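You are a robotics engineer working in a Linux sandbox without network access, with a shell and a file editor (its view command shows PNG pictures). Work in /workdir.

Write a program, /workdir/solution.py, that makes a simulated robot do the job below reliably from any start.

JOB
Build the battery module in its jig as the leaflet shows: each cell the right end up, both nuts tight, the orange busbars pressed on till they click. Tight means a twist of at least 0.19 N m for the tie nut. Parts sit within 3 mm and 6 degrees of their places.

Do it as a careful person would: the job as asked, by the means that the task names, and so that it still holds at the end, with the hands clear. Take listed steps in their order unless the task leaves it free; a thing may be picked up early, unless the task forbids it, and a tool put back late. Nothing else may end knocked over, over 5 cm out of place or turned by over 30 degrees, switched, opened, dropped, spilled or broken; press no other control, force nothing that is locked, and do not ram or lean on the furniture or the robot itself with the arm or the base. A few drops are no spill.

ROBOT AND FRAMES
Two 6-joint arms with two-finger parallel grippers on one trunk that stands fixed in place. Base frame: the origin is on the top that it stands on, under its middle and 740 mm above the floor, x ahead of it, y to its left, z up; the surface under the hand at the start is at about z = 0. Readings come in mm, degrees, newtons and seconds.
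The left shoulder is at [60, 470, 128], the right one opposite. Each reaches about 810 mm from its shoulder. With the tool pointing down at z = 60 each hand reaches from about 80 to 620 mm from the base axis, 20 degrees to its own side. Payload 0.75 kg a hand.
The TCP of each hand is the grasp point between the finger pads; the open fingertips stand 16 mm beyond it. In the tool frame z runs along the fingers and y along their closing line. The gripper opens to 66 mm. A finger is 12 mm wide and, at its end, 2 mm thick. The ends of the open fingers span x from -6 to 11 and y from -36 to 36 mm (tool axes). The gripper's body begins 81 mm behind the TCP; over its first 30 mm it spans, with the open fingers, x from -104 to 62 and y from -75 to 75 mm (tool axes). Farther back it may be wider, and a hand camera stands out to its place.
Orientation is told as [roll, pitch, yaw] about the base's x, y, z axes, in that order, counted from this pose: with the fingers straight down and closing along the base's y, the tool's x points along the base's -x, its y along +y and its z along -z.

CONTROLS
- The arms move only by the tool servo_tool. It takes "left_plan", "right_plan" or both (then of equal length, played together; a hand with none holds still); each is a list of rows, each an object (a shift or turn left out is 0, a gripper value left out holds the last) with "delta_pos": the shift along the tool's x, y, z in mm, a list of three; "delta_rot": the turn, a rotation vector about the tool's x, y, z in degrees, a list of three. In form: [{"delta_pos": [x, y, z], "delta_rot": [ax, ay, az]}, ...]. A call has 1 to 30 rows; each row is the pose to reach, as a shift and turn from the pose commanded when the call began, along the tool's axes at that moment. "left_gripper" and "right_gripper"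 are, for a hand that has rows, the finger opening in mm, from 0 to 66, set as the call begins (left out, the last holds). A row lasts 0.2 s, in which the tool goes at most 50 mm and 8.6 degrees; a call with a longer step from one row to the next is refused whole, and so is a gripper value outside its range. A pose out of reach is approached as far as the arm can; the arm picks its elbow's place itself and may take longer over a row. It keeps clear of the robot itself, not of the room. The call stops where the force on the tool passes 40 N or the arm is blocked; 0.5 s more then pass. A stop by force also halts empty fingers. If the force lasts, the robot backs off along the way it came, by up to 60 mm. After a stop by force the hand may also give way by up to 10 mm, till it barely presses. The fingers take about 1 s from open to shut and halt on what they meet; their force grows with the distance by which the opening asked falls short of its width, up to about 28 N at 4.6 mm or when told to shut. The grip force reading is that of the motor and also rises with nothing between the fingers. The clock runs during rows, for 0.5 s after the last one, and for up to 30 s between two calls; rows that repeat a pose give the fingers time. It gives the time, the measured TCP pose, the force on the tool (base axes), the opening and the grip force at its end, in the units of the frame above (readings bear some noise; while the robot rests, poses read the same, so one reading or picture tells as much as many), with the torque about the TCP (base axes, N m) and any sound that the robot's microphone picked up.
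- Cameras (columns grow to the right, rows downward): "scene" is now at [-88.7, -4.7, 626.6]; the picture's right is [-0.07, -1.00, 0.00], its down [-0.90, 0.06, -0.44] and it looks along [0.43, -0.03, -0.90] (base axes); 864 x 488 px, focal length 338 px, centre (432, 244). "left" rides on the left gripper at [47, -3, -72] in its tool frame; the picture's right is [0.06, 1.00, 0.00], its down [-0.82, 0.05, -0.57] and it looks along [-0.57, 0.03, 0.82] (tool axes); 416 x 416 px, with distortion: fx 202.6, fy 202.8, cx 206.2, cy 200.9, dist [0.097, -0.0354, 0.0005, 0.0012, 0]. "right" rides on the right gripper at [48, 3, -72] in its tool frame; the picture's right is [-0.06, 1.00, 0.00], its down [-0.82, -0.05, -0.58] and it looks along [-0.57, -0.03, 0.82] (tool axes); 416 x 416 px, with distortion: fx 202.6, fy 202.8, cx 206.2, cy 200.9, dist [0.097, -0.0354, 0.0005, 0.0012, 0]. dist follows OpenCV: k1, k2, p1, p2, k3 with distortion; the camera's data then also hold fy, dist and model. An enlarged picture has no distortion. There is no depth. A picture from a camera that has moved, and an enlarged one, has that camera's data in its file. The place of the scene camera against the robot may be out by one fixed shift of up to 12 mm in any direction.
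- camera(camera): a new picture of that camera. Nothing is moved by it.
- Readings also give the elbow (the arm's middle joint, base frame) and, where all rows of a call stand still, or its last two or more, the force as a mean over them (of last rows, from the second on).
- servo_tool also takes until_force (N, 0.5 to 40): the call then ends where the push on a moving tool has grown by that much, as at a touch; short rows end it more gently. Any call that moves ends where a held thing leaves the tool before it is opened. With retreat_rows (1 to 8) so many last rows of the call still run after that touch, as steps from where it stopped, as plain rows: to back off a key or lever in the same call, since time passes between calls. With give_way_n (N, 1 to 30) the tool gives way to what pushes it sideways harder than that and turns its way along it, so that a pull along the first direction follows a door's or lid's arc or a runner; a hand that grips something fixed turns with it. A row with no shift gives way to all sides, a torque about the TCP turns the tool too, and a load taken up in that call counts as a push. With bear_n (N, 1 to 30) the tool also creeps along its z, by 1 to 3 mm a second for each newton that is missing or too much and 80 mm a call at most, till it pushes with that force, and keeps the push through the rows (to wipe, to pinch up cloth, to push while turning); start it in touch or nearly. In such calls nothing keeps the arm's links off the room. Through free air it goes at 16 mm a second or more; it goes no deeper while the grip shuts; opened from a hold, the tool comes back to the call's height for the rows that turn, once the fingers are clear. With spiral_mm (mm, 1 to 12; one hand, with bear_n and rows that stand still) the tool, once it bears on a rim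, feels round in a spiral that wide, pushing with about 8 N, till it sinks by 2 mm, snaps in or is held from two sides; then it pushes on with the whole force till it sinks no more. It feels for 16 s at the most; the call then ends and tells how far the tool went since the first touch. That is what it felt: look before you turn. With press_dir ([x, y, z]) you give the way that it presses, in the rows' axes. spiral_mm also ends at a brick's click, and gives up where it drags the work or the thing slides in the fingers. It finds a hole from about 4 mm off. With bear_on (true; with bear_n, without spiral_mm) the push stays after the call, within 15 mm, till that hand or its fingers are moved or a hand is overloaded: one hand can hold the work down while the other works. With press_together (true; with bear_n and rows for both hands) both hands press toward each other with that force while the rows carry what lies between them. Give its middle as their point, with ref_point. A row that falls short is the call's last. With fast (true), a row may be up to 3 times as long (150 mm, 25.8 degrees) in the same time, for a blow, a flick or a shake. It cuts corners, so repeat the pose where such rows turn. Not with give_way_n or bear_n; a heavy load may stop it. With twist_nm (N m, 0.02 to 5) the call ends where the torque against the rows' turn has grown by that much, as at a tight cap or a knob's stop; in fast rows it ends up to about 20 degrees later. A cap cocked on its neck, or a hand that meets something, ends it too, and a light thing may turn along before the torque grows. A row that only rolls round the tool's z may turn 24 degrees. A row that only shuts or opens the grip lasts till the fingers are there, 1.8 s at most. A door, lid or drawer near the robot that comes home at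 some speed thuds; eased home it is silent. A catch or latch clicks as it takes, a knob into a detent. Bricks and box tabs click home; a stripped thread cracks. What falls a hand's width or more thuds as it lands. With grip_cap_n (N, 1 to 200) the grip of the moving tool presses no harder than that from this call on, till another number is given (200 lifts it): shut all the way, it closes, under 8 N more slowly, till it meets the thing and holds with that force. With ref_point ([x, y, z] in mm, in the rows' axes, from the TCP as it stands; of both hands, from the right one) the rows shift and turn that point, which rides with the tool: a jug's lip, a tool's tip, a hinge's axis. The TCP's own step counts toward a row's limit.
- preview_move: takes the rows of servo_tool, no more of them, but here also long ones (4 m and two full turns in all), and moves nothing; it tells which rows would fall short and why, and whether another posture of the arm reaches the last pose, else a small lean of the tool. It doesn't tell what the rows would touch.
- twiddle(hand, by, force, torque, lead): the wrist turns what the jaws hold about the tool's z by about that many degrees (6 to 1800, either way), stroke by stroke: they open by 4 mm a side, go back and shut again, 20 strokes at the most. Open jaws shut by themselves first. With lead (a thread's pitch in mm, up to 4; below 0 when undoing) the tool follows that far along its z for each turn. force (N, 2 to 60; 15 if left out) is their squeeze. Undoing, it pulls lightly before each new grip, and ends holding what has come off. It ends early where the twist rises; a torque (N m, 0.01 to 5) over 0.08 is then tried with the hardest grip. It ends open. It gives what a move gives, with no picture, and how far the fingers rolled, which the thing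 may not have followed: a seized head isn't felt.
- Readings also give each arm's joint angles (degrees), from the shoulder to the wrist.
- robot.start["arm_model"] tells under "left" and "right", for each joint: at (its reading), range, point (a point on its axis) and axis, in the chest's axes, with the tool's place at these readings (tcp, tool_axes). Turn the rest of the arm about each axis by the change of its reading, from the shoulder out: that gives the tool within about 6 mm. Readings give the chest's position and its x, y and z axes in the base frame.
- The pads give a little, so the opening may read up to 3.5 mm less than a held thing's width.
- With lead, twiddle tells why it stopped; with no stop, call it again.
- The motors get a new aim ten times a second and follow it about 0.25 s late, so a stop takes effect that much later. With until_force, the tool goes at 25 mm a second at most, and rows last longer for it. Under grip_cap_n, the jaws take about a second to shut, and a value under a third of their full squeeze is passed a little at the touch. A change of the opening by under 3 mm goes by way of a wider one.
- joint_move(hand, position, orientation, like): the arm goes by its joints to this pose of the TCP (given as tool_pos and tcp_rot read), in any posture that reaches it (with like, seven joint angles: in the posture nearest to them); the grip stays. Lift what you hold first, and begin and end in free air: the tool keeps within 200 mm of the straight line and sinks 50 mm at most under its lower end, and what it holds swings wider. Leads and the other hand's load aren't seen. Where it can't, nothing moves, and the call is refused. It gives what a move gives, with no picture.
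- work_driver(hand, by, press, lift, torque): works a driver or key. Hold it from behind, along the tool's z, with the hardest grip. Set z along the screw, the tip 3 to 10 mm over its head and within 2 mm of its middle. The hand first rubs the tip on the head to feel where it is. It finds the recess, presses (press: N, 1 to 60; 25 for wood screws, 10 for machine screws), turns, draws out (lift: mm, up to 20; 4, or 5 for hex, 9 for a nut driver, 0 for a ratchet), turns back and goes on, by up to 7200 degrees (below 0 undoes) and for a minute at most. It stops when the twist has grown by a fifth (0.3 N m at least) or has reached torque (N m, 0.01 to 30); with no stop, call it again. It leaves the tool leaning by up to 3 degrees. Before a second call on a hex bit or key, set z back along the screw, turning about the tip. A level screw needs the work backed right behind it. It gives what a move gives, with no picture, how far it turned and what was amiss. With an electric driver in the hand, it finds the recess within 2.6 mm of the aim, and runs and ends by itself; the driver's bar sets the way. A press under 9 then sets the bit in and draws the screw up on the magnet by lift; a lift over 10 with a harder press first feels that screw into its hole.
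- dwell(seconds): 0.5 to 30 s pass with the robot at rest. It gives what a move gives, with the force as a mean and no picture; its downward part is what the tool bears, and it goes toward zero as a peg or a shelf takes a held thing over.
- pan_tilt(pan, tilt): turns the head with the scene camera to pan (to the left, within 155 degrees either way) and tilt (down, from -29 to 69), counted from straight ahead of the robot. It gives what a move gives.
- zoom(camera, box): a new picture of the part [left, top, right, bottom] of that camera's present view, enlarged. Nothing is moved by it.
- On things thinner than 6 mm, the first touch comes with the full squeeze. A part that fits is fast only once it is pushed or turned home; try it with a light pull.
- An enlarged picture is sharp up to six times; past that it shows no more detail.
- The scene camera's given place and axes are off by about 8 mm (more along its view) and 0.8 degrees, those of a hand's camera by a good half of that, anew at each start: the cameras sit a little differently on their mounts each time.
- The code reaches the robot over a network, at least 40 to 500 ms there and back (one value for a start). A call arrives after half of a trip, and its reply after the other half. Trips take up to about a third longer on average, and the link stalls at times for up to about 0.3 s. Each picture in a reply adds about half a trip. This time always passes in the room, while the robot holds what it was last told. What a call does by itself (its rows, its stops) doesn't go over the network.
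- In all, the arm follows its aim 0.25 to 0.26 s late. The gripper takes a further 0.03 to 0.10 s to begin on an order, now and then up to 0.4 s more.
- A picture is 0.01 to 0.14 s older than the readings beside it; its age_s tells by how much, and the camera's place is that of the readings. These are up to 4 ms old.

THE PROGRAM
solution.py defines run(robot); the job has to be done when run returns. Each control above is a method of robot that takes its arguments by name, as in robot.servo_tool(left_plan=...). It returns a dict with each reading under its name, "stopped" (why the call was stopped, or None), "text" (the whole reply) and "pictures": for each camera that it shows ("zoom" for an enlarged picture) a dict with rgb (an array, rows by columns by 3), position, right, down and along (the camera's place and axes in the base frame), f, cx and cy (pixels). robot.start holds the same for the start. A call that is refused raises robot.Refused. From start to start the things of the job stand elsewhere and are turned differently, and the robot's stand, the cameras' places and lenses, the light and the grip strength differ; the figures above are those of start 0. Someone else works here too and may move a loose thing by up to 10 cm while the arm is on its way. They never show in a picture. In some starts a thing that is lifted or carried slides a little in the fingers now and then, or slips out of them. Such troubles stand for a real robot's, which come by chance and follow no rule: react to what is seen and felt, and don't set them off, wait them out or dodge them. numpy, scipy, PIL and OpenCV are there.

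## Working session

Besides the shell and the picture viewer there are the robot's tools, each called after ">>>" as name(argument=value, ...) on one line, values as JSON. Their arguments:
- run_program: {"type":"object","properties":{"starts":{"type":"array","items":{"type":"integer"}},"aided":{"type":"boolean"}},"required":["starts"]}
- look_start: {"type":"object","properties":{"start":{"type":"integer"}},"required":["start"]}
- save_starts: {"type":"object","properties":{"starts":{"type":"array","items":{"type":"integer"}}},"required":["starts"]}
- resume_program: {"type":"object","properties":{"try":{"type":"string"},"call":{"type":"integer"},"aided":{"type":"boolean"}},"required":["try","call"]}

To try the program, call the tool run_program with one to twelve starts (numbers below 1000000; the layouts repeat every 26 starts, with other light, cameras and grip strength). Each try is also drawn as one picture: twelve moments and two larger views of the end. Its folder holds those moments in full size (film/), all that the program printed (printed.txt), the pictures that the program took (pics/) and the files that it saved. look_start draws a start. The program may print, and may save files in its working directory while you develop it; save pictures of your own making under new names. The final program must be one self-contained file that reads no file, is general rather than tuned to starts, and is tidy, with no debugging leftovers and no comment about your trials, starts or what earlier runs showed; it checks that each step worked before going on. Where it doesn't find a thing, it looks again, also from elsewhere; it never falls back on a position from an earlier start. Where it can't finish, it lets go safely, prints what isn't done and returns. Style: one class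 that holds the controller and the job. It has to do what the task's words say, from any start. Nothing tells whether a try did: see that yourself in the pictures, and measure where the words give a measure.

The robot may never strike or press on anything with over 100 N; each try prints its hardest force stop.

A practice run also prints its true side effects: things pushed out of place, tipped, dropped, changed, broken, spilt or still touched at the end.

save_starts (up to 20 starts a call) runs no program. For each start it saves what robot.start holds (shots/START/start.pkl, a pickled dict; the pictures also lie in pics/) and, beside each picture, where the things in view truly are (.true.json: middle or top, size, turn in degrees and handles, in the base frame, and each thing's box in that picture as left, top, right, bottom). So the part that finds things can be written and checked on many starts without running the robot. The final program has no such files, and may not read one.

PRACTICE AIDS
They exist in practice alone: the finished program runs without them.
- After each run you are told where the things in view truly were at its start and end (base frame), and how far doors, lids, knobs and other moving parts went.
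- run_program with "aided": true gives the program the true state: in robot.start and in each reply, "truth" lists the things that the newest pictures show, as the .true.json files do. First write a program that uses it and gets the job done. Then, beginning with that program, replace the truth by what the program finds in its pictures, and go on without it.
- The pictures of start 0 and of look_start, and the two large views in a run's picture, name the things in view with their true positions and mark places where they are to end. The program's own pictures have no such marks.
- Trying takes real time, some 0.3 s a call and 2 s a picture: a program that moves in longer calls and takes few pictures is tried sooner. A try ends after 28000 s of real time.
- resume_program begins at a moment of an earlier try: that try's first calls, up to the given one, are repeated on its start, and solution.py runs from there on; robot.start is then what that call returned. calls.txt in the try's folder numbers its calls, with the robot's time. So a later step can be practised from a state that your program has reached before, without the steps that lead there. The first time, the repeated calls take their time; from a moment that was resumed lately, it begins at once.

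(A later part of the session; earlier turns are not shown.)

```bash
cd /workdir && cat src/a_geom.py src/b_vision.py src/b2_fit.py
```

```text
"""Builds the battery module in its jig, in the leaflet's order.

Every part has a model of its edges.  One Kalman filter holds the poses of the parts and the errors
of the arms and cameras, and each picture corrects it by matching those edges.  The arms are steered
joint by joint, with a lead that takes up their friction.  Lengths are in mm, angles in degrees.
"""
import itertools
import re
from collections import Counter
from types import SimpleNamespace as Record

import cv2
import numpy as np
from scipy.spatial import ConvexHull
from scipy.spatial.transform import Rotation

X, Y, Z = np.eye(3)
DOWN = np.diag([-1.0, 1.0, -1.0])  # the tool's axes at roll = pitch = yaw = 0
RAD = np.pi / 180


# ---------------------------------------------------------------- poses (4 x 4 matrices)

def norm(v):
    return float(np.linalg.norm(v))


def skew(v):
    return np.array([[0, -v[2], v[1]], [v[2], 0, -v[0]], [-v[1], v[0], 0.0]])


def rot(vector):
    angle = norm(vector)
    K = skew(vector) / max(angle, 1e-12)
    return np.eye(3) + np.sin(angle * RAD) * K + (1 - np.cos(angle * RAD)) * K @ K


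def pose(at=(0, 0, 0), axes=None, yaw=0.0):
    T = np.eye(4)
    T[:3, :3] = rot(yaw * Z) if axes is None else axes
    T[:3, 3] = at
    return T


def inv(T):
    return pose(-T[:3, :3].T @ T[:3, 3], T[:3, :3].T)


def apply(T, points):
    return np.asarray(points, float) @ T[:3, :3].T + T[:3, 3]


def nudge(T, step):
    """T shifted by step[:3] and turned about its own origin by step[3:], in the outer axes."""
    return pose(T[:3, 3] + step[:3], rot(step[3:]) @ T[:3, :3])


def gap(A, B):
    """The step that nudges B onto A."""
    turn = Rotation.from_matrix(A[:3, :3] @ B[:3, :3].T).as_rotvec(degrees=True)
    return np.r_[A[:3, 3] - B[:3, 3], turn]


def lever(arm):
    """Turns a step about one point into the same step about a point that lies `arm` further."""
    L = np.eye(6)
    L[:3, 3:] = -skew(arm) * RAD
    return L


def turned(R):
    """Turns a step into other axes."""
    return np.kron(np.eye(2), R)


def raised(T, height):
    return pose(T[:3, 3] + height * Z, T[:3, :3])


def heading(v):
    return float(np.degrees(np.arctan2(v[1], v[0])))


def wrap(angle):
    return (angle + 180.0) % 360.0 - 180.0


def lean(T):
    """The angle between the z axis of T and the upright."""
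    return float(np.degrees(np.arccos(np.clip(T[2, 2], -1, 1))))


# ---------------------------------------------------------------- edge models
# A row of a model: point, direction, own side, the face's normal, the other face's normal (only for
# an edge that counts as an outline), tint, the least cosine at which the face can be seen, and whether
# the edge is sure to show.

LIGHT, DARK, RED, WARM, GREEN = range(5)  # what an edge's own side has more of


def edge_rows(points, along, inward, face, other, tint, least=0.12):
    n = len(points)
    vectors = [np.broadcast_to(v, (n, 3)) for v in (points, along, inward, face, other)]
    return np.hstack(vectors + [np.tile([tint, least, 1.0], (n, 1))])


def faint(rows):
    return np.c_[rows[:, :17], np.zeros(len(rows))]


def line(a, b, inward, face, tint, other=(0, 0, 0), step=3.0):
    a, b = np.array(a, float), np.array(b, float)
    n = max(2, round(norm(b - a) / step))
    return edge_rows(a + np.outer((np.arange(n) + 0.5) / n, b - a), (b - a) / norm(b - a), inward, face, other, tint)


def ring(centre, r, tint, n=20, face=Z, rim=False, least=0.12, own=-1):
    """The edge of a disc, or with no face that of a flank; as a rim, it counts only where it is an outline."""
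    a = np.arange(n) * 2 * np.pi / n
    out = np.c_[np.cos(a), np.sin(a), 0 * a]
    face = out if face is None else face
    return edge_rows(np.array(centre) + r * out, np.cross(Z, out), own * out, face, out * rim, tint, least)


def top(x, y, z, tint, sides='xXyY', step=3.0):
    """The edges of a rectangle that faces up; x and X name its low and high side in x."""
    ends = {'x': ((x[0], y[0]), (x[0], y[1]), X), 'X': ((x[1], y[0]), (x[1], y[1]), -X),
            'y': ((x[0], y[0]), (x[1], y[0]), Y), 'Y': ((x[0], y[1]), (x[1], y[1]), -Y)}
    return np.vstack([line((*a, z), (*b, z), inward, Z, tint, step=step) for a, b, inward in map(ends.get, sides)])


def outline(x, y, z, tint, skip='', step=3.0):
    """The outline of a box, without the edges of the faces named in skip."""
    span, axes, names, rows = (x, y, z), np.eye(3), ('xX', 'yY', 'zZ'), []
    for k, i, j in ((0, 1, 2), (1, 2, 0), (2, 0, 1)):
        for a, b in ((0, 0), (0, 1), (1, 0), (1, 1)):
            if names[i][a] not in skip and names[j][b] not in skip:
                ends = [axes[i] * span[i][a] + axes[j] * span[j][b] + axes[k] * end for end in span[k]]
                one, two = axes[i] * (2 * a - 1), axes[j] * (2 * b - 1)
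                rows.append(line(*ends, -(one + two), one, tint, two, step))
    return np.vstack(rows)


def box(x, y, z):
    return np.array([(a, b, c) for a in x for b in y for c in z], float)


def cylinder(x, r, z):
    return np.array([(x + r * np.cos(a), r * np.sin(a), c) for a in np.arange(12) * np.pi / 6 for c in z])


def model(edges, solids, flanks=(), marks=(), bevel=0.15):
    """Edges, convex solids (as corners), flanks of upright cylinders as (x, radius, heights, tint),
    and marks that tell its ends apart, as (points, whether they are red)."""
    return Record(rows=np.vstack(edges), flanks=flanks, marks=marks, bevel=bevel, corners=np.vstack(solids),
                  planes=[np.unique(ConvexHull(s).equations.round(5), axis=0) for s in solids])


def hidden(shape, eye, points, grow):
    """Which points lie behind the shape's solids (grown by so many mm), seen from the eye."""
    result = np.zeros(len(points), bool)
    for planes in shape.planes:
        rate = (points - eye) @ planes[:, :3].T
        t = (grow - planes[:, :3] @ eye - planes[:, 3]) / np.where(abs(rate) < 1e-9, 1e-9, rate)
        result |= np.where(rate < 0, t, 0.0).max(1) < np.where(rate >= 0, t, 1.0).min(1)
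    return result


def depth_in(shape, points):
    """How deep each point lies in the shape's solids; below zero outside them."""
    return np.max([-(points @ planes[:, :3].T + planes[:, 3]).max(1) for planes in shape.planes], axis=0)


def facing(shape, eye):
    """Point, direction, own side, tint and sureness of the edge samples that the shape shows to the eye."""
    rows = shape.rows
    sight = eye - rows[:, :3]
    sight /= np.linalg.norm(sight, axis=1, keepdims=True)
    one, two = (sight * rows[:, 9:12]).sum(1), (sight * rows[:, 12:15]).sum(1)
    is_outline = (one * two < 0) & (np.minimum(abs(one), abs(two)) > 0.03)
    found = [rows[np.where(rows[:, 12:15].any(1), is_outline, one > rows[:, 16])]]
    for x, r, heights, tint in shape.flanks:
        away = eye[:2] - (x, 0)
        for side in (-1, 1) if norm(away) > 1.8 * r else ():
            out = rot((heading(away) + side * np.arccos(r / norm(away)) / RAD) * Z)[:, 0]
            found.append(faint(edge_rows(x * X + r * out + np.outer(heights, Z), Z, -out, out, 0.0, tint)))
    rows = np.vstack(found)
    rows = rows[(rows[:, 16] > 0.5) | ~hidden(shape, eye, rows[:, :3], -0.6)]
    return rows[:, :3], rows[:, 3:6], rows[:, 6:9], rows[:, 15].astype(int), rows[:, 17] > 0


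# ---------------------------------------------------------------- pictures

def tints(rgb):
    """How light, dark, red, warm and green the colours are."""
    r, g, b = rgb[..., 0], rgb[..., 1], rgb[..., 2]
    total = r + g + b + 30.0
    light = np.log(total)
    return np.stack([light, -light, 2.5 * (r - g) / total, 2.5 * (r - b) / total, 2.0 * (2 * g - r - b) / total], -1)


def camera_pose(picture):
    axes = np.array([picture[k] for k in ('right', 'down', 'along')], float).T
    return pose(picture['position'], Rotation.from_matrix(axes).as_matrix())


def make_view(picture):
    """A picture without distortion, made ready for matching."""
    rgb = cv2.GaussianBlur(picture['rgb'].astype(np.float32), (0, 0), 0.6)
    return Record(rgb=rgb, tints=tints(rgb), size=np.array(rgb.shape[1::-1]), f=picture['f'],
                  centre=np.array([picture['cx'], picture['cy']]) - 0.5, told=camera_pose(picture))


def project(view, points):
    """Pixels of points that are given in the camera's axes."""
    return points[..., :2] / np.maximum(points[..., 2:], 1.0) * view.f + view.centre


def in_picture(view, points, margin=3):
    pixels = project(view, points)
    return (points[..., 2] > 10) & (pixels > margin).all(-1) & (pixels < view.size - 1 - margin).all(-1)


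def pixels_at(view, layer, points):
    """What a layer of a view holds at some points in the camera's axes."""
    u = np.clip(np.rint(project(view, points)).astype(int), 0, view.size - 1)
    return layer[u[..., 1], u[..., 0]]


def frame_around(view, points, most):
    """A box of the view's own shape around points in the camera's axes, enlarging by `most` at the most."""
    pixels = np.clip(project(view, points), 0, view.size)
    low, high = pixels.min(0), pixels.max(0)
    size = view.size * np.clip(((high - low) / view.size).max(), 1 / most, 1.0)
    corner = np.clip((low + high - size) / 2, 0, view.size - size)
    return [int(v) for v in np.r_[corner, corner + size]]


def edge_normals(view, points, along, inward):
    """Unit normals of edges in the picture, pointing to their own side."""
    pixels = project(view, points)
    step = project(view, points + 0.1 * along) - pixels
    normals = step[:, ::-1] * (1, -1) / (np.linalg.norm(step, axis=1, keepdims=True) + 1e-12)
    return normals * np.sign(((project(view, points + 0.1 * inward) - pixels) * normals).sum(1))[:, None]


def contrast(view, pixels, normals, tint, width):
    """For each set of pixels, how clearly the picture has the expected edges there."""
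    def tint_at(spots):
        u = np.clip(np.rint(spots).astype(int), 0, view.size - 1)
        return view.tints[u[..., 1], u[..., 0], tint]
    return np.clip(tint_at(pixels + width * normals) - tint_at(pixels - width * normals), -0.1, 0.3).mean(-1)


def find_edges(view, pixels, normals, tint, reach):
    """Offsets of the three clearest fitting edges along each normal (nan where there is none)."""
    def colours(spots):
        u = spots.astype(np.float32)
        return cv2.remap(view.rgb, u[..., 0], u[..., 1], cv2.INTER_LINEAR, borderMode=cv2.BORDER_REPLICATE)
    steps = np.arange(-reach - 3.0, reach + 3.1, 0.5)
    spots = pixels[:, None] + normals[:, None] * steps[None, :, None]
    side = normals[:, None, ::-1] * (0.8, -0.8)
    rgb = (colours(spots) + colours(spots + side) + colours(spots - side)) / 3
    own = np.take_along_axis(tints(rgb), tint[:, None, None], 2)[..., 0]
    rise = own[:, 6:] - own[:, :-6]
    peak = np.zeros_like(rise, bool)
    peak[:, 1:-1] = (rise[:, 1:-1] >= rise[:, :-2]) & (rise[:, 1:-1] > rise[:, 2:])
    score = np.where(peak & (rise > 0.08), rise, 0.0)
    best = np.argsort(-score, axis=1)[:, :3]
    strength = np.take_along_axis(score, best, 1)
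    # The exact place is where the colour itself changes fastest.
    rows = np.arange(len(pixels))[:, None]
    swing = rgb[rows, best + 6] - rgb[rows, best]
    near = np.clip(best[..., None] + np.arange(-1, 8), 1, len(steps) - 2)
    slope = ((rgb[rows[..., None], near + 1] - rgb[rows[..., None], near - 1]) * swing[:, :, None]).sum(3)
    weight = np.maximum(slope - 0.5 * slope.max(2, keepdims=True), 0.0) + 1e-9
    return np.where(strength > 0.3 * strength[:, :1], (weight * steps[near]).sum(2) / weight.sum(2), np.nan)


def search_table(view, camera, shape, level, area, yaws, grid=2.0):
    """Places where a shape may stand at a level within an area, best first, as (score, pose)."""
    rows = shape.rows
    rows = rows[(abs(rows[:, 5]) < 0.1) & (rows[:, 11] + rows[:, 14] > 0.5) & (rows[:, 17] > 0)]  # level, on top, sure
    rows = rows[np.linspace(0, len(rows) - 1, min(len(rows), 110)).astype(int)]
    pad = int(np.linalg.norm(rows[:, :2], axis=1).max() / grid) + 2
    xs, ys = (np.arange(low - pad * grid, high + pad * grid, grid) for low, high in area)
    nx, ny = len(xs) - 2 * pad, len(ys) - 2 * pad
    layers, slopes = {}, {}

    def slope(height, tint, sector):
        if (height, tint) not in layers:
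            points = apply(inv(camera), np.stack(np.meshgrid(xs, ys, [level + height], indexing='ij'), -1)[:, :, 0])
            u = project(view, points).astype(np.float32)
            smooth = cv2.GaussianBlur(view.tints[..., tint], (0, 0), max(0.3, 0.4 * grid * view.f / camera[2, 3]))
            flat = cv2.remap(smooth, u[..., 0], u[..., 1], cv2.INTER_LINEAR, borderMode=cv2.BORDER_REPLICATE)
            layers[height, tint] = np.float32(np.gradient(flat)) * 2 * in_picture(view, points)
        if (height, tint, sector) not in slopes:
            gx, gy = layers[height, tint]
            c, s = np.float32(np.cos(sector * np.pi / 8)), np.float32(np.sin(sector * np.pi / 8))
            slopes[height, tint, sector] = np.clip(c * gx + s * gy - 0.5 * abs(s * gx - c * gy), -0.05, 0.25)
        return slopes[height, tint, sector]

    best, best_yaw = np.full((nx, ny), -1.0, np.float32), np.zeros((nx, ny))
    for yaw in yaws:
        R, score = rot(yaw * Z), np.zeros((nx, ny), np.float32)
        for row in rows:
            i, j = np.rint((R @ row[:3])[:2] / grid).astype(int) + pad
            score += slope(round(row[2]), int(row[15]), round(heading(R @ row[6:9]) / 22.5) % 16)[i:i + nx, j:j + ny]
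        best_yaw[score > best] = yaw
        best = np.maximum(best, score)
    peaks = np.argwhere(best == cv2.dilate(best, np.ones((9, 9), np.uint8)))
    peaks = peaks[np.argsort(-best[tuple(peaks.T)])[:24]]
    return [(best[i, j] / len(rows) / 0.25, pose((xs[i + pad], ys[j + pad], level), yaw=best_yaw[i, j]))
            for i, j in peaks]


def pixel_rates(view, points, origin):
    """How the pixels of a body's points move with a step of the body about its origin."""
    x, y, z = points.T
    by_point = view.f / z[:, None, None] * np.stack([np.c_[z / z, 0 * z, -x / z], np.c_[0 * z, z / z, -y / z]], 1)
    return np.concatenate([by_point, np.cross((points - origin)[:, None], by_point) * RAD], 2)


def rough_step(view, samples, start, cov):
    """The likely step from start that lays the edges best onto the picture, by a narrowing random search."""
    points, along, inward, tint, _ = (part[::len(part) // 120 + 1] for part in samples)
    points, R = apply(start, points), start[:3, :3]
    normals, pixels = edge_normals(view, points, along @ R.T, inward @ R.T), project(view, points)
    root = np.linalg.cholesky(cov)
    rates = pixel_rates(view, points, start[:3, 3]) @ root
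    across = np.einsum('ni,nij->nj', normals, rates)
    power, axes = np.linalg.eigh(across.T @ across / len(points))
    spread, rates = np.sqrt(np.maximum(power, 1e-9)), rates @ axes
    if spread.max() < 1.0:
        return np.zeros(6)
    random = np.random.default_rng(0)
    draws = 1.4 * random.normal(size=(4000 if spread.max() > 5 else 800, 6)) * np.minimum(spread / 3, 1)
    draws[0] = 0
    for width in (4.0, 3.0, 2.5, 2.0, 1.5)[0 if spread.max() > 5 else 2:]:
        moved = pixels + (draws @ rates.reshape(-1, 6).T).reshape(len(draws), -1, 2)
        best = draws[np.argsort(0.001 * (draws ** 2).sum(1) - contrast(view, moved, normals, tint, width))[:30]]
        jitter = random.normal(size=(900, 6)) * np.minimum(0.5 * width / spread, 0.5)
        draws = np.vstack([best, np.repeat(best, 30, axis=0) + jitter])
    return root @ axes @ best[0]


def fit_pose(view, samples, start, cov, bevel):
    """Fits a body's pose in the camera's axes, given its expected pose and that pose's covariance.

    Gives the step from start, what the picture alone says about that step (information and pull), and
    the share of the sure edge samples that found their edge.  As the light on its bevels makes a body look
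    a little fatter or thinner, a common offset of its edges is fitted too.
    """
    points, along, inward, tint, sure = samples
    step, stiffness = rough_step(view, samples, start, cov), np.linalg.inv(cov)
    tolerance = max(1.0, 0.35 * view.f / np.median(apply(start, points)[:, 2]))
    swell = 0.0
    for reach in tolerance * np.array([4.0, 3.0, 2.0, 2.0]):
        T = nudge(start, step)
        seen, R = apply(T, points), T[:3, :3]
        normals = edge_normals(view, seen, along @ R.T, inward @ R.T)
        rates = np.einsum('ni,nij->nj', normals, pixel_rates(view, seen, T[:3, 3]))
        by_swell = view.f / seen[:, 2]
        offsets = np.nan_to_num(find_edges(view, project(view, seen), normals, tint, reach), nan=99.0)
        offsets += (rates @ step)[:, None]
        for _ in range(4):
            misses = offsets - (rates @ step + by_swell * swell)[:, None]
            nearest = np.arange(len(misses)), abs(misses).argmin(1)
            miss, offset = misses[nearest], offsets[nearest]
            weight = np.maximum(1 - (miss / reach) ** 2, 0) ** 2 * min(1.0, 80 / len(miss)) / (0.5 * tolerance) ** 2
            to_swell = weight * by_swell / (weight @ by_swell ** 2 + 1 / bevel ** 2)
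            weighted = weight[:, None] * (rates - np.outer(by_swell, to_swell @ rates))
            information, pull = weighted.T @ rates, weighted.T @ offset
            step = np.linalg.solve(information + stiffness, pull)
            swell = to_swell @ (offset - rates @ step)
    hit, lengthwise = abs(miss) < tolerance, abs(along[:, 0]) > 0.7
    shares = [hit[group].mean() + 0.2 for group in (sure & lengthwise, sure & ~lengthwise) if group.sum() > 5]
    return Record(step=step, information=information, pull=pull, share=min([hit[sure].mean()] + shares),
                  surprise=np.sqrt(step @ stiffness @ step))
```

```bash
cd /workdir && cat src/c_parts.py src/d2_fallen.py
```

```text
# ---------------------------------------------------------------- the parts
# A part's origin is under its middle; x runs from the jig's red end to its black end.

JIG_TOP, HOLDER_TOP, SOCKET_FLOOR, SHOULDER, STUD_TOP = 10.0, 22.0, 4.0, 65.0, 93.0
COLUMNS, ROWS, STUDS = (np.arange(6) - 2.5) * 26.0, (-18.0, 18.0), (-106.0, 106.0)
FOOT = 120.0  # the radius of an arm's foot
CELL_LENGTH, PLATE_HEIGHT, UPPER_HEIGHT, NUT_HEIGHT, BUSBAR_HEIGHT = 70.0, 42.0, 14.0, 17.0, 24.0
SOCKETS = [(x, y) for x in COLUMNS for y in ROWS]


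def jig_model():
    red, black = ((-129.7, -122), (-14, 14), (10, 20.5)), ((122, 129.7), (-14, 14), (10, 20.5))
    edges = [top((-135.2, 135.2), (-51.2, 51.2), JIG_TOP, LIGHT, step=4),
             outline(*red, RED, 'X', 2), outline(*black, DARK, 'x', 2)]
    edges += [ring((x, y, 13.2), 2.1, DARK, 8, least=0.49) for x in (-126, 126) for y in (-42, 42)]
    guides = [box((x - 9, x + 9), y, (10, 20)) for x in (-66, 66) for y in ((-40, -31), (31, 40))]
    return model(edges, [box((-136, 136), (-52, 52), (0, JIG_TOP)), box(*red), box(*black)] + guides)


def lower_model():
    body = (-80, 80), (-30.5, 30.5), (0, HOLDER_TOP)
    red, black = ((-120, -80), (-15, 15), (0, 21)), ((80, 120), (-15, 15), (0, 21))
    edges = [outline(*body, DARK), outline(*red, RED, 'X', 2), outline(*black, DARK, 'x')]
    for x, y in SOCKETS:
        edges += [ring((x, y, HOLDER_TOP), 12.3, DARK, 14), ring((x, y, 4.1), 4.9, WARM, 8, least=0.88)]
    posts = [cylinder(x, r, z) for x in STUDS for r, z in ((6, (21, SHOULDER)), (3, (SHOULDER, STUD_TOP)))]
    tab = box((84, 90, 96, 116), (-11, -5, 5, 11), (21,))
    marks = [(tab * (-1, 1, 1), True), (tab, False)]
    return model(edges, [box(*body), box(*red), box(*black)] + posts, marks=marks)


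def upper_model():
    body, tabs = ((-80, 80), (-30.5, 30.5)), ((-120, 120), (-15, 15))
    edges = [top(*body, UPPER_HEIGHT, LIGHT, 'yY'), top((-120, -82), tabs[1], UPPER_HEIGHT, LIGHT, 'xyY'),
             top((82, 120), tabs[1], UPPER_HEIGHT, LIGHT, 'XyY')]
    edges += [top(body[0], y, UPPER_HEIGHT, LIGHT, 'xX') for y in ((-30, -16), (16, 30))]
    edges += [ring((x, y, UPPER_HEIGHT), 5.4, DARK, 12) for x, y in SOCKETS]
    edges += [ring((x, 0, UPPER_HEIGHT), 3.4, DARK, 10) for x in STUDS]
    return model(edges, [box(*body, (0, UPPER_HEIGHT)), box(*tabs, (0, UPPER_HEIGHT))])


def cell_model(plus_up):
    """A cell as it stands; its plus end has a red cap."""
    flank = np.arange(1.5, 69, 2.5)
    cap = flank > 60 if plus_up else flank < 10
    if plus_up:
        edges = [ring((0, 0, 69.3), 10.45, RED, 28, rim=True), ring((0, 0, 69.8), 4.4, LIGHT, 16),
                 faint(ring((0, 0, 0.5), 10.4, GREEN, 28, -Z, True))]
    else:
        edges = [ring((0, 0, 69.7), 10.45, GREEN, 28, rim=True), ring((0, 0, 70), 8.6, GREEN, 24, own=1),
                 faint(ring((0, 0, 1.3), 10.4, RED, 28, -Z, True))]
    flanks = [(0, 10.5, flank[cap], RED), (0, 10.5, flank[~cap], GREEN)]
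    return model(edges, [cylinder(0, 10.5, (0.5, 69.5))], flanks, [(cylinder(0, 7.5, (69.5,)), plus_up)])


def plate_model():
    """The plate has a pink pad on each side."""
    face = (-98.4, 98.4), (-5.5, 5.5), PLATE_HEIGHT - 0.2, LIGHT
    edges = [top(*face, 'yY'), top(*face, 'xX', 1.5)]
    for side in (-1, 1):
        edges += [line((-75, 6 * side, 1.8), (75, 6 * side, 1.8), Z, side * Y, RED)]
        edges += [line((x, 6 * side, 4), (x, 6 * side, 38), -np.sign(x) * X, side * Y, RED, step=2)
                  for x in (-78.3, 78.3)]
    return model(edges, [box((-98.5, 98.5), (-5.6, 5.6), (0, PLATE_HEIGHT))], bevel=1.0)


def nut_model():
    """The nut's knurled body stands on a narrow collar; its faces are brighter than its flanks."""
    edges = [ring((0, 0, 16.7), 12.7, WARM, 36, rim=True), ring((0, 0, 5.7), 12.7, WARM, 36, -Z, True),
             ring((0, 0, 16.15), 3.3, DARK, 12), ring((0, 0, 0.85), 3.3, DARK, 12, -Z, least=0.3),
             faint(ring((0, 0, 16.3), 12.7, LIGHT, 36, None, least=0.2))]
    for r, z in ((12.7, 6.1), (6.8, 0.3)):
        edges.append(faint(ring((0, 0, z), r, LIGHT, 36, None, least=0.65)))
        edges[-1][:, 9:12] = (edges[-1][:, 9:12] - Z) / np.sqrt(2)
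    solids = [cylinder(0, 12.7, (6, NUT_HEIGHT)), cylinder(0, 7, (0, 6))]
    return model(edges, solids, [(0, 12.7, np.arange(7.5, 16, 1.5), WARM)])


def busbar_model():
    """The busbar's sheet stands on four pegs and has a handle."""
    sheet, handle = ((-23.9, 23.9), (-26.9, 26.9), (5, 9.7)), ((-6.8, 6.8), (-17.8, 17.8), (9.7, BUSBAR_HEIGHT))
    pegs = box((-17, 17), (-22, 22), (0, 5))
    return model([outline(*sheet, RED, step=2), faint(outline(*handle, RED, 'z'))], [box(*sheet), box(*handle), pegs])


def finger_model(opening):
    """The two wedge-shaped fingers and the hand behind them, in the tool's frame."""
    edges = []
    solids = [box((-30, 33), (-75, 75), (-111, -81)), box((-35, 35), (-40, 40), (-230, -111)),
              box((-104, -35), (-28, 28), (-165, -85))]
    for side in (-1, 1):
        def at(x, y, back):
            return x, side * (opening / 2 + y), 16.0 - back
        edges += [line(at(7.9, 1.8, 0), at(14.9, 16.1, 34), -Z - X, -Z, DARK, step=1.5),
                  line(at(-2.0, 0, 0), at(-14.3, 3.4, 34), side * Y, -Z, DARK, step=1.5),
                  line(at(-1.0, 0, 0), at(6.9, 0, 0), side * Y, -Z, DARK, step=1.0)]
        wedge = [at(x, y, 0) for x in (-2, 7.9) for y in (0, 1.8)]
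        wedge += [at(x, y, 52) for x in (-20.8, 18.7) for y in (5.2, 23.6)]
        solids += [np.array(wedge), np.array([at(x, y, b) for x in (-27, 33) for y in (6, 27) for b in (54, 97)])]
    return model(edges, solids)


def leaflet_model():
    """The leaflet's stand, with its origin in the middle of its foot; it leans back along x."""
    edges = [line((0, -210, 0), (0, 210, 0), X, Z, LIGHT, step=8)]
    edges += [line((3, y, 4), (40, y, 61), -np.sign(y) * Y, Z, LIGHT) for y in (-214, 214)]
    return model(edges, [np.array([(x, y, z) for x, z in ((0, 0), (165, 253), (330, 0)) for y in (-214, 214)])])


def stand_model(cells=()):
    """The robot's pole, which leans back, the feet of its arms, and the tray around cells at these points."""
    solids = [cylinder(0, 50, (0, 40)), cylinder(0, 38, (0, 130))]
    solids += [np.vstack([cylinder(0, 28, (100,)), cylinder(-160, 28, (600,))])]
    solids += [cylinder(60, r, (0, z)) + y * Y for y in (-470, 470) for r, z in ((FOOT, 20), (108, 70), (70, 190))]
    if len(cells):
        near = cells[np.linalg.norm(cells - np.median(cells, axis=0), axis=1) < 110]
        solids += [np.vstack([cylinder(0, 30, (0, 24)) + cell * (1, 1, 0) for cell in near])] if len(near) else []
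    return model([ring((0, 0, 0), 45, DARK)], solids)


MODELS = dict(leaflet=leaflet_model(), stand=stand_model(), jig=jig_model(), lower=lower_model(), upper=upper_model(),
              plus=cell_model(True), minus=cell_model(False), plate=plate_model(), nut=nut_model(),
              busbar=busbar_model())


def sought(level, yaws, grid, slack, rock, floor=-99.0):
    """A kind of part rests at a level, give or take `slack` mm and `rock` degrees; below `floor` it is hidden."""
    spin = 20.0 if len(yaws) > 1 else 0.0
    return dict(level=level, yaws=yaws, grid=grid, floor=floor, resting=[30.0, 30.0, slack, rock, rock, spin])


def held(width, opening, pad, top, mass, grips, spins):
    """The fingers close along the part's y at the height `pad`.

    A grip is a tilt of the hand and a shift from the part's middle, both toward the camera; the first is the best.
    """
    return dict(width=width, opening=opening, pad=pad, top=top, mass=mass, grips=grips, spins=spins)


def fitted(approach, mouth, stages, play, ends=(0,), rest=0.0, give=5.0, proud=4.0, free=6.0):
    """Heights over the seat: where the part arrives, where it may catch, where it is lowered to, where it rests.

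    At its mouth, the points `ends` along its underside have to be right within `play` mm.
    A part has caught on something if it seems `give` mm too high on its way down, or `proud` mm in the end.
    The fingers open by `free` mm to let it go.
    """
    return dict(approach=approach, mouth=mouth, stages=stages, play=play, keys=box(ends, (0,), (0,)), rest=rest,
                give=give, proud=proud, free=free)


def rolling(colour, righting):
    """A round part may fall over; it is then found by its colour, which is one of colour_masks.

    It is stood up by grips that are given as (cost, tilt of the hand against its axis, pad),
    those that suit a lying part best coming first.
    """
    return dict(colour=colour, righting=righting)


ANY_SPIN = range(0, 360, 20)
CENTRED = [(tilt, 0) for tilt in (8, 0, 14, 20, 26, 32)]
ANYWHERE = [(tilt, shift) for shift in (0, -25, 25) for tilt, _ in CENTRED]
BETWEEN_POSTS = [(12, 0), (6, 0), (17, 0), (12, -20), (12, -35), (22, -35), (6, 18), (0, 30), (-8, 38)]
CELL = Record(**sought(4, [0], 1.0, 0.4, 1.0, 28.0), **held(21, 33, 59, CELL_LENGTH, 0.05, CENTRED, ANY_SPIN),
              **fitted(82, 18, (10, -3), 0.7, proud=8.0),
              **rolling(0, [(0, 58, 59), (0, 35, 59), (0, 10, 59), (1, 70, 59), (3, 78, 59), (2, 58, 45), (12, 140, 12)]
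                        + [(9 + (pad != 35), tilt, pad) for pad in (35, 55, 15) for tilt in (90, -90)]))
NUT = Record(**sought(0, [0], 1.0, 0.2, 0.2), **held(26, 38, 11, NUT_HEIGHT, 0, [(0, 0)], ANY_SPIN),
             **fitted(40, 14, (12, 10, 8, 3), 0.5, rest=6.0),
             **rolling(2, [(0, 48, 11), (0, 35, 11), (0, 20, 11), (0, 138, 6.5), (36, 90, 11), (36, -90, 11),
                           (50, 180, 8)]))
KINDS = dict(  # in the order in which they are sought
    jig=Record(**sought(0, range(-130, -49, 2), 2.0, 0.2, 0.05)),
    leaflet=Record(**sought(0, range(-30, 31, 2), 4.0, 6.0, 1.0)),
    lower=Record(**sought(0, range(0, 360, 3), 2.0, 0.2, 0.1), **held(61, 66, 11, HOLDER_TOP, 0.1, BETWEEN_POSTS, (0,)),
                 **fitted(45, 10, (3, 0, -3), 1.0, (-100, 100), give=8.0)),
    upper=Record(**sought(0, range(0, 180, 3), 2.0, 0.2, 0.1),
                 **held(61, 66, 9, UPPER_HEIGHT, 0.05, ANYWHERE, (0, 180)),
                 **fitted(50, 28, (22, 10, -3), 0.8, STUDS, proud=5.0)),
    plus=CELL,
    minus=CELL,
    plate=Record(**sought(0, range(0, 180, 3), 2.0, 0.2, 0.2),
                 **held(12, 30, 37, PLATE_HEIGHT, 0.1, ANYWHERE, (0, 180)),
                 **fitted(82, 52, (37, 21), 0.8, (-85, 85), free=4.0)),
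    busbar=Record(**sought(5, range(0, 180, 6), 2.0, 1.5, 3.0), **held(36, 47, 18, BUSBAR_HEIGHT, 0, CENTRED, (0, 180)),
                  **fitted(30, 5, (-3, -8, -14, -20), 0.8, (-13, 13), free=30.0)),
    nut=NUT)


def places(name, kind, on, spots):
    return [Record(name=name, kind=kind, on=on, seat=pose(spot)) for spot in spots]


LEAFLET = (places('the lower holder', 'lower', 'jig', [JIG_TOP * Z])
           + places('a minus-up cell', 'minus', 'lower', box(COLUMNS[4::-2], ROWS, [SOCKET_FLOOR]))
           + places('a plus-up cell', 'plus', 'lower', box(COLUMNS[5::-2], ROWS, [SOCKET_FLOOR]))
           + places('the cooling plate', 'plate', 'lower', [HOLDER_TOP * Z])
           + places('the upper holder', 'upper', 'lower', [SHOULDER * Z])
           + places('a tie nut', 'nut', 'upper', box(STUDS[::-1], [0], [UPPER_HEIGHT]))
           + places('a busbar', 'busbar', 'upper', box((-52, 0, 52), [0], [UPPER_HEIGHT - 4.5])))
PITCH, STROKE = 1.0, 170.0  # of the nuts' thread, and of the wrist that turns them
TIGHT = 0.4  # N m as read, which includes the wrist's friction


# ---------------------------------------------------------------- cells and nuts that have fallen
# A fallen part's x axis points upward.  A clue is a view with its camera's pose and its blurred colour masks.

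def colour_masks(view):
    """Where a view is green, red and brassy."""
    red, warm, green = (view.tints[..., tint] for tint in (RED, WARM, GREEN))
    return np.dstack([(green > 0.3) & (red < 0), red > 0.4, (warm > 0.2) & (red > -0.2) & (red < 0.55 * warm)])


def colours_at(clues, points):
    return sum(pixels_at(clue.view, clue.colours, apply(clue.inward, points)) for clue in clues)


def at_rest(kind, tilt):
    """A tilted part on the table, with its middle over the origin."""
    axes = rot(-tilt * Y)
    return pose(-axes[:, 2] * (1, 1, 0) * KINDS[kind].top / 2 - (MODELS[kind].corners @ axes[2]).min() * Z, axes)


def search_cell(clues, near):
    """The middle and the axis of the cell that best covers the green and red of some clues, near a point."""
    random, stations = np.random.default_rng(0), np.linspace(-31, 31, 8)
    draws = np.c_[near + random.uniform(-50, 50, (100000, 3)), random.normal(size=(100000, 3))]
    for spread in (5.0, 3.0, 2.0, 1.0, 0.5, 0.0):
        draws[:, 3:] /= np.linalg.norm(draws[:, 3:], axis=1, keepdims=True)
        colours = colours_at(clues, draws[:, None, :3] + stations[:, None] * draws[:, None, 3:])
        best = draws[np.argsort(-colours[:, :-1, 0].sum(1) - 2 * colours[:, -1, 1])[:60]]
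        draws = np.repeat(best, 150, axis=0) + spread * random.normal(size=(9000, 6)) * np.repeat([1, 0.04], 3)
    return best[0, :3], best[0, 3:]


def search_nut(clues, spot):
    """How a nut rests on a spot, going by its edges, its plain top face and the side on which its collar is."""
    shape, face = MODELS['nut'], np.vstack([cylinder(0, r, [NUT_HEIGHT]) for r in np.arange(5.5, 11)])

    def tints_at(clue, T, points):
        return pixels_at(clue.view, clue.view.tints, apply(clue.inward @ T, points))

    def graded(tilt, yaw):
        rest, shares, mottles = at_rest('nut', tilt), [], []
        T = pose(spot, yaw=yaw) @ rest
        for clue in clues:
            start, axes = clue.inward @ T, turned(clue.inward[:3, :3])
            *samples, sure = facing(shape, inv(start)[:3, 3])
            cov = axes @ np.diag(np.square([2.5, 2.5, 0.5, 1, 1, 8])) @ axes.T
            fit = fit_pose(clue.view, [*samples, sure | True], start, cov, shape.bevel)
            T = inv(clue.inward) @ nudge(start, fit.step)
            shares.append(fit.share)
            mottles.append(tints_at(clue, T, face)[:, LIGHT].std())
        foot = T @ inv(rest)
        foot = pose(np.r_[foot[:2, 3], spot[2]], yaw=heading(foot[:3, 0]))
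        return np.mean(shares) - 1.5 * min(mottles) * (tilt < 90), foot @ rest

    def collar_shows(T):
        collar, body, warmth = cylinder(0, 5.0, (1.0, 2.0)), Record(planes=shape.planes[:1]), [0.0]
        for clue in clues:
            eye = inv(clue.inward @ T)[:3, 3]
            warmth += list(tints_at(clue, T, collar[~hidden(body, eye, 2 * collar - eye, 1.0)])[:, WARM])
        return np.mean(warmth)
    rests = [(0, 0), (180, 0)] + [(tilt, yaw) for tilt in (40, 68, 90) for yaw in range(0, 360, 20)]
    T = max((graded(*rest) for rest in rests), key=lambda result: result[0])[1]
    return max((T, T @ pose(23 * Z, rot(180 * X))), key=collar_shows) if 80 < lean(T) < 100 else T


def righting_grips(kind):
    """Cost and grip for each way of taking a fallen part."""
    return [(cost, pose(yaw=180 * (tilt < 0)) @ hand_pose((0, 0, pad), 0, tilt) @ pose(-PAD))
            for cost, tilt, pad in KINDS[kind].righting]


def tilt_after(grip):
    """The tilt at which a part that is held in this way is set down."""
    return 0 if lean(grip) > 98 else 90 if lean(grip) > 20 else 180
```

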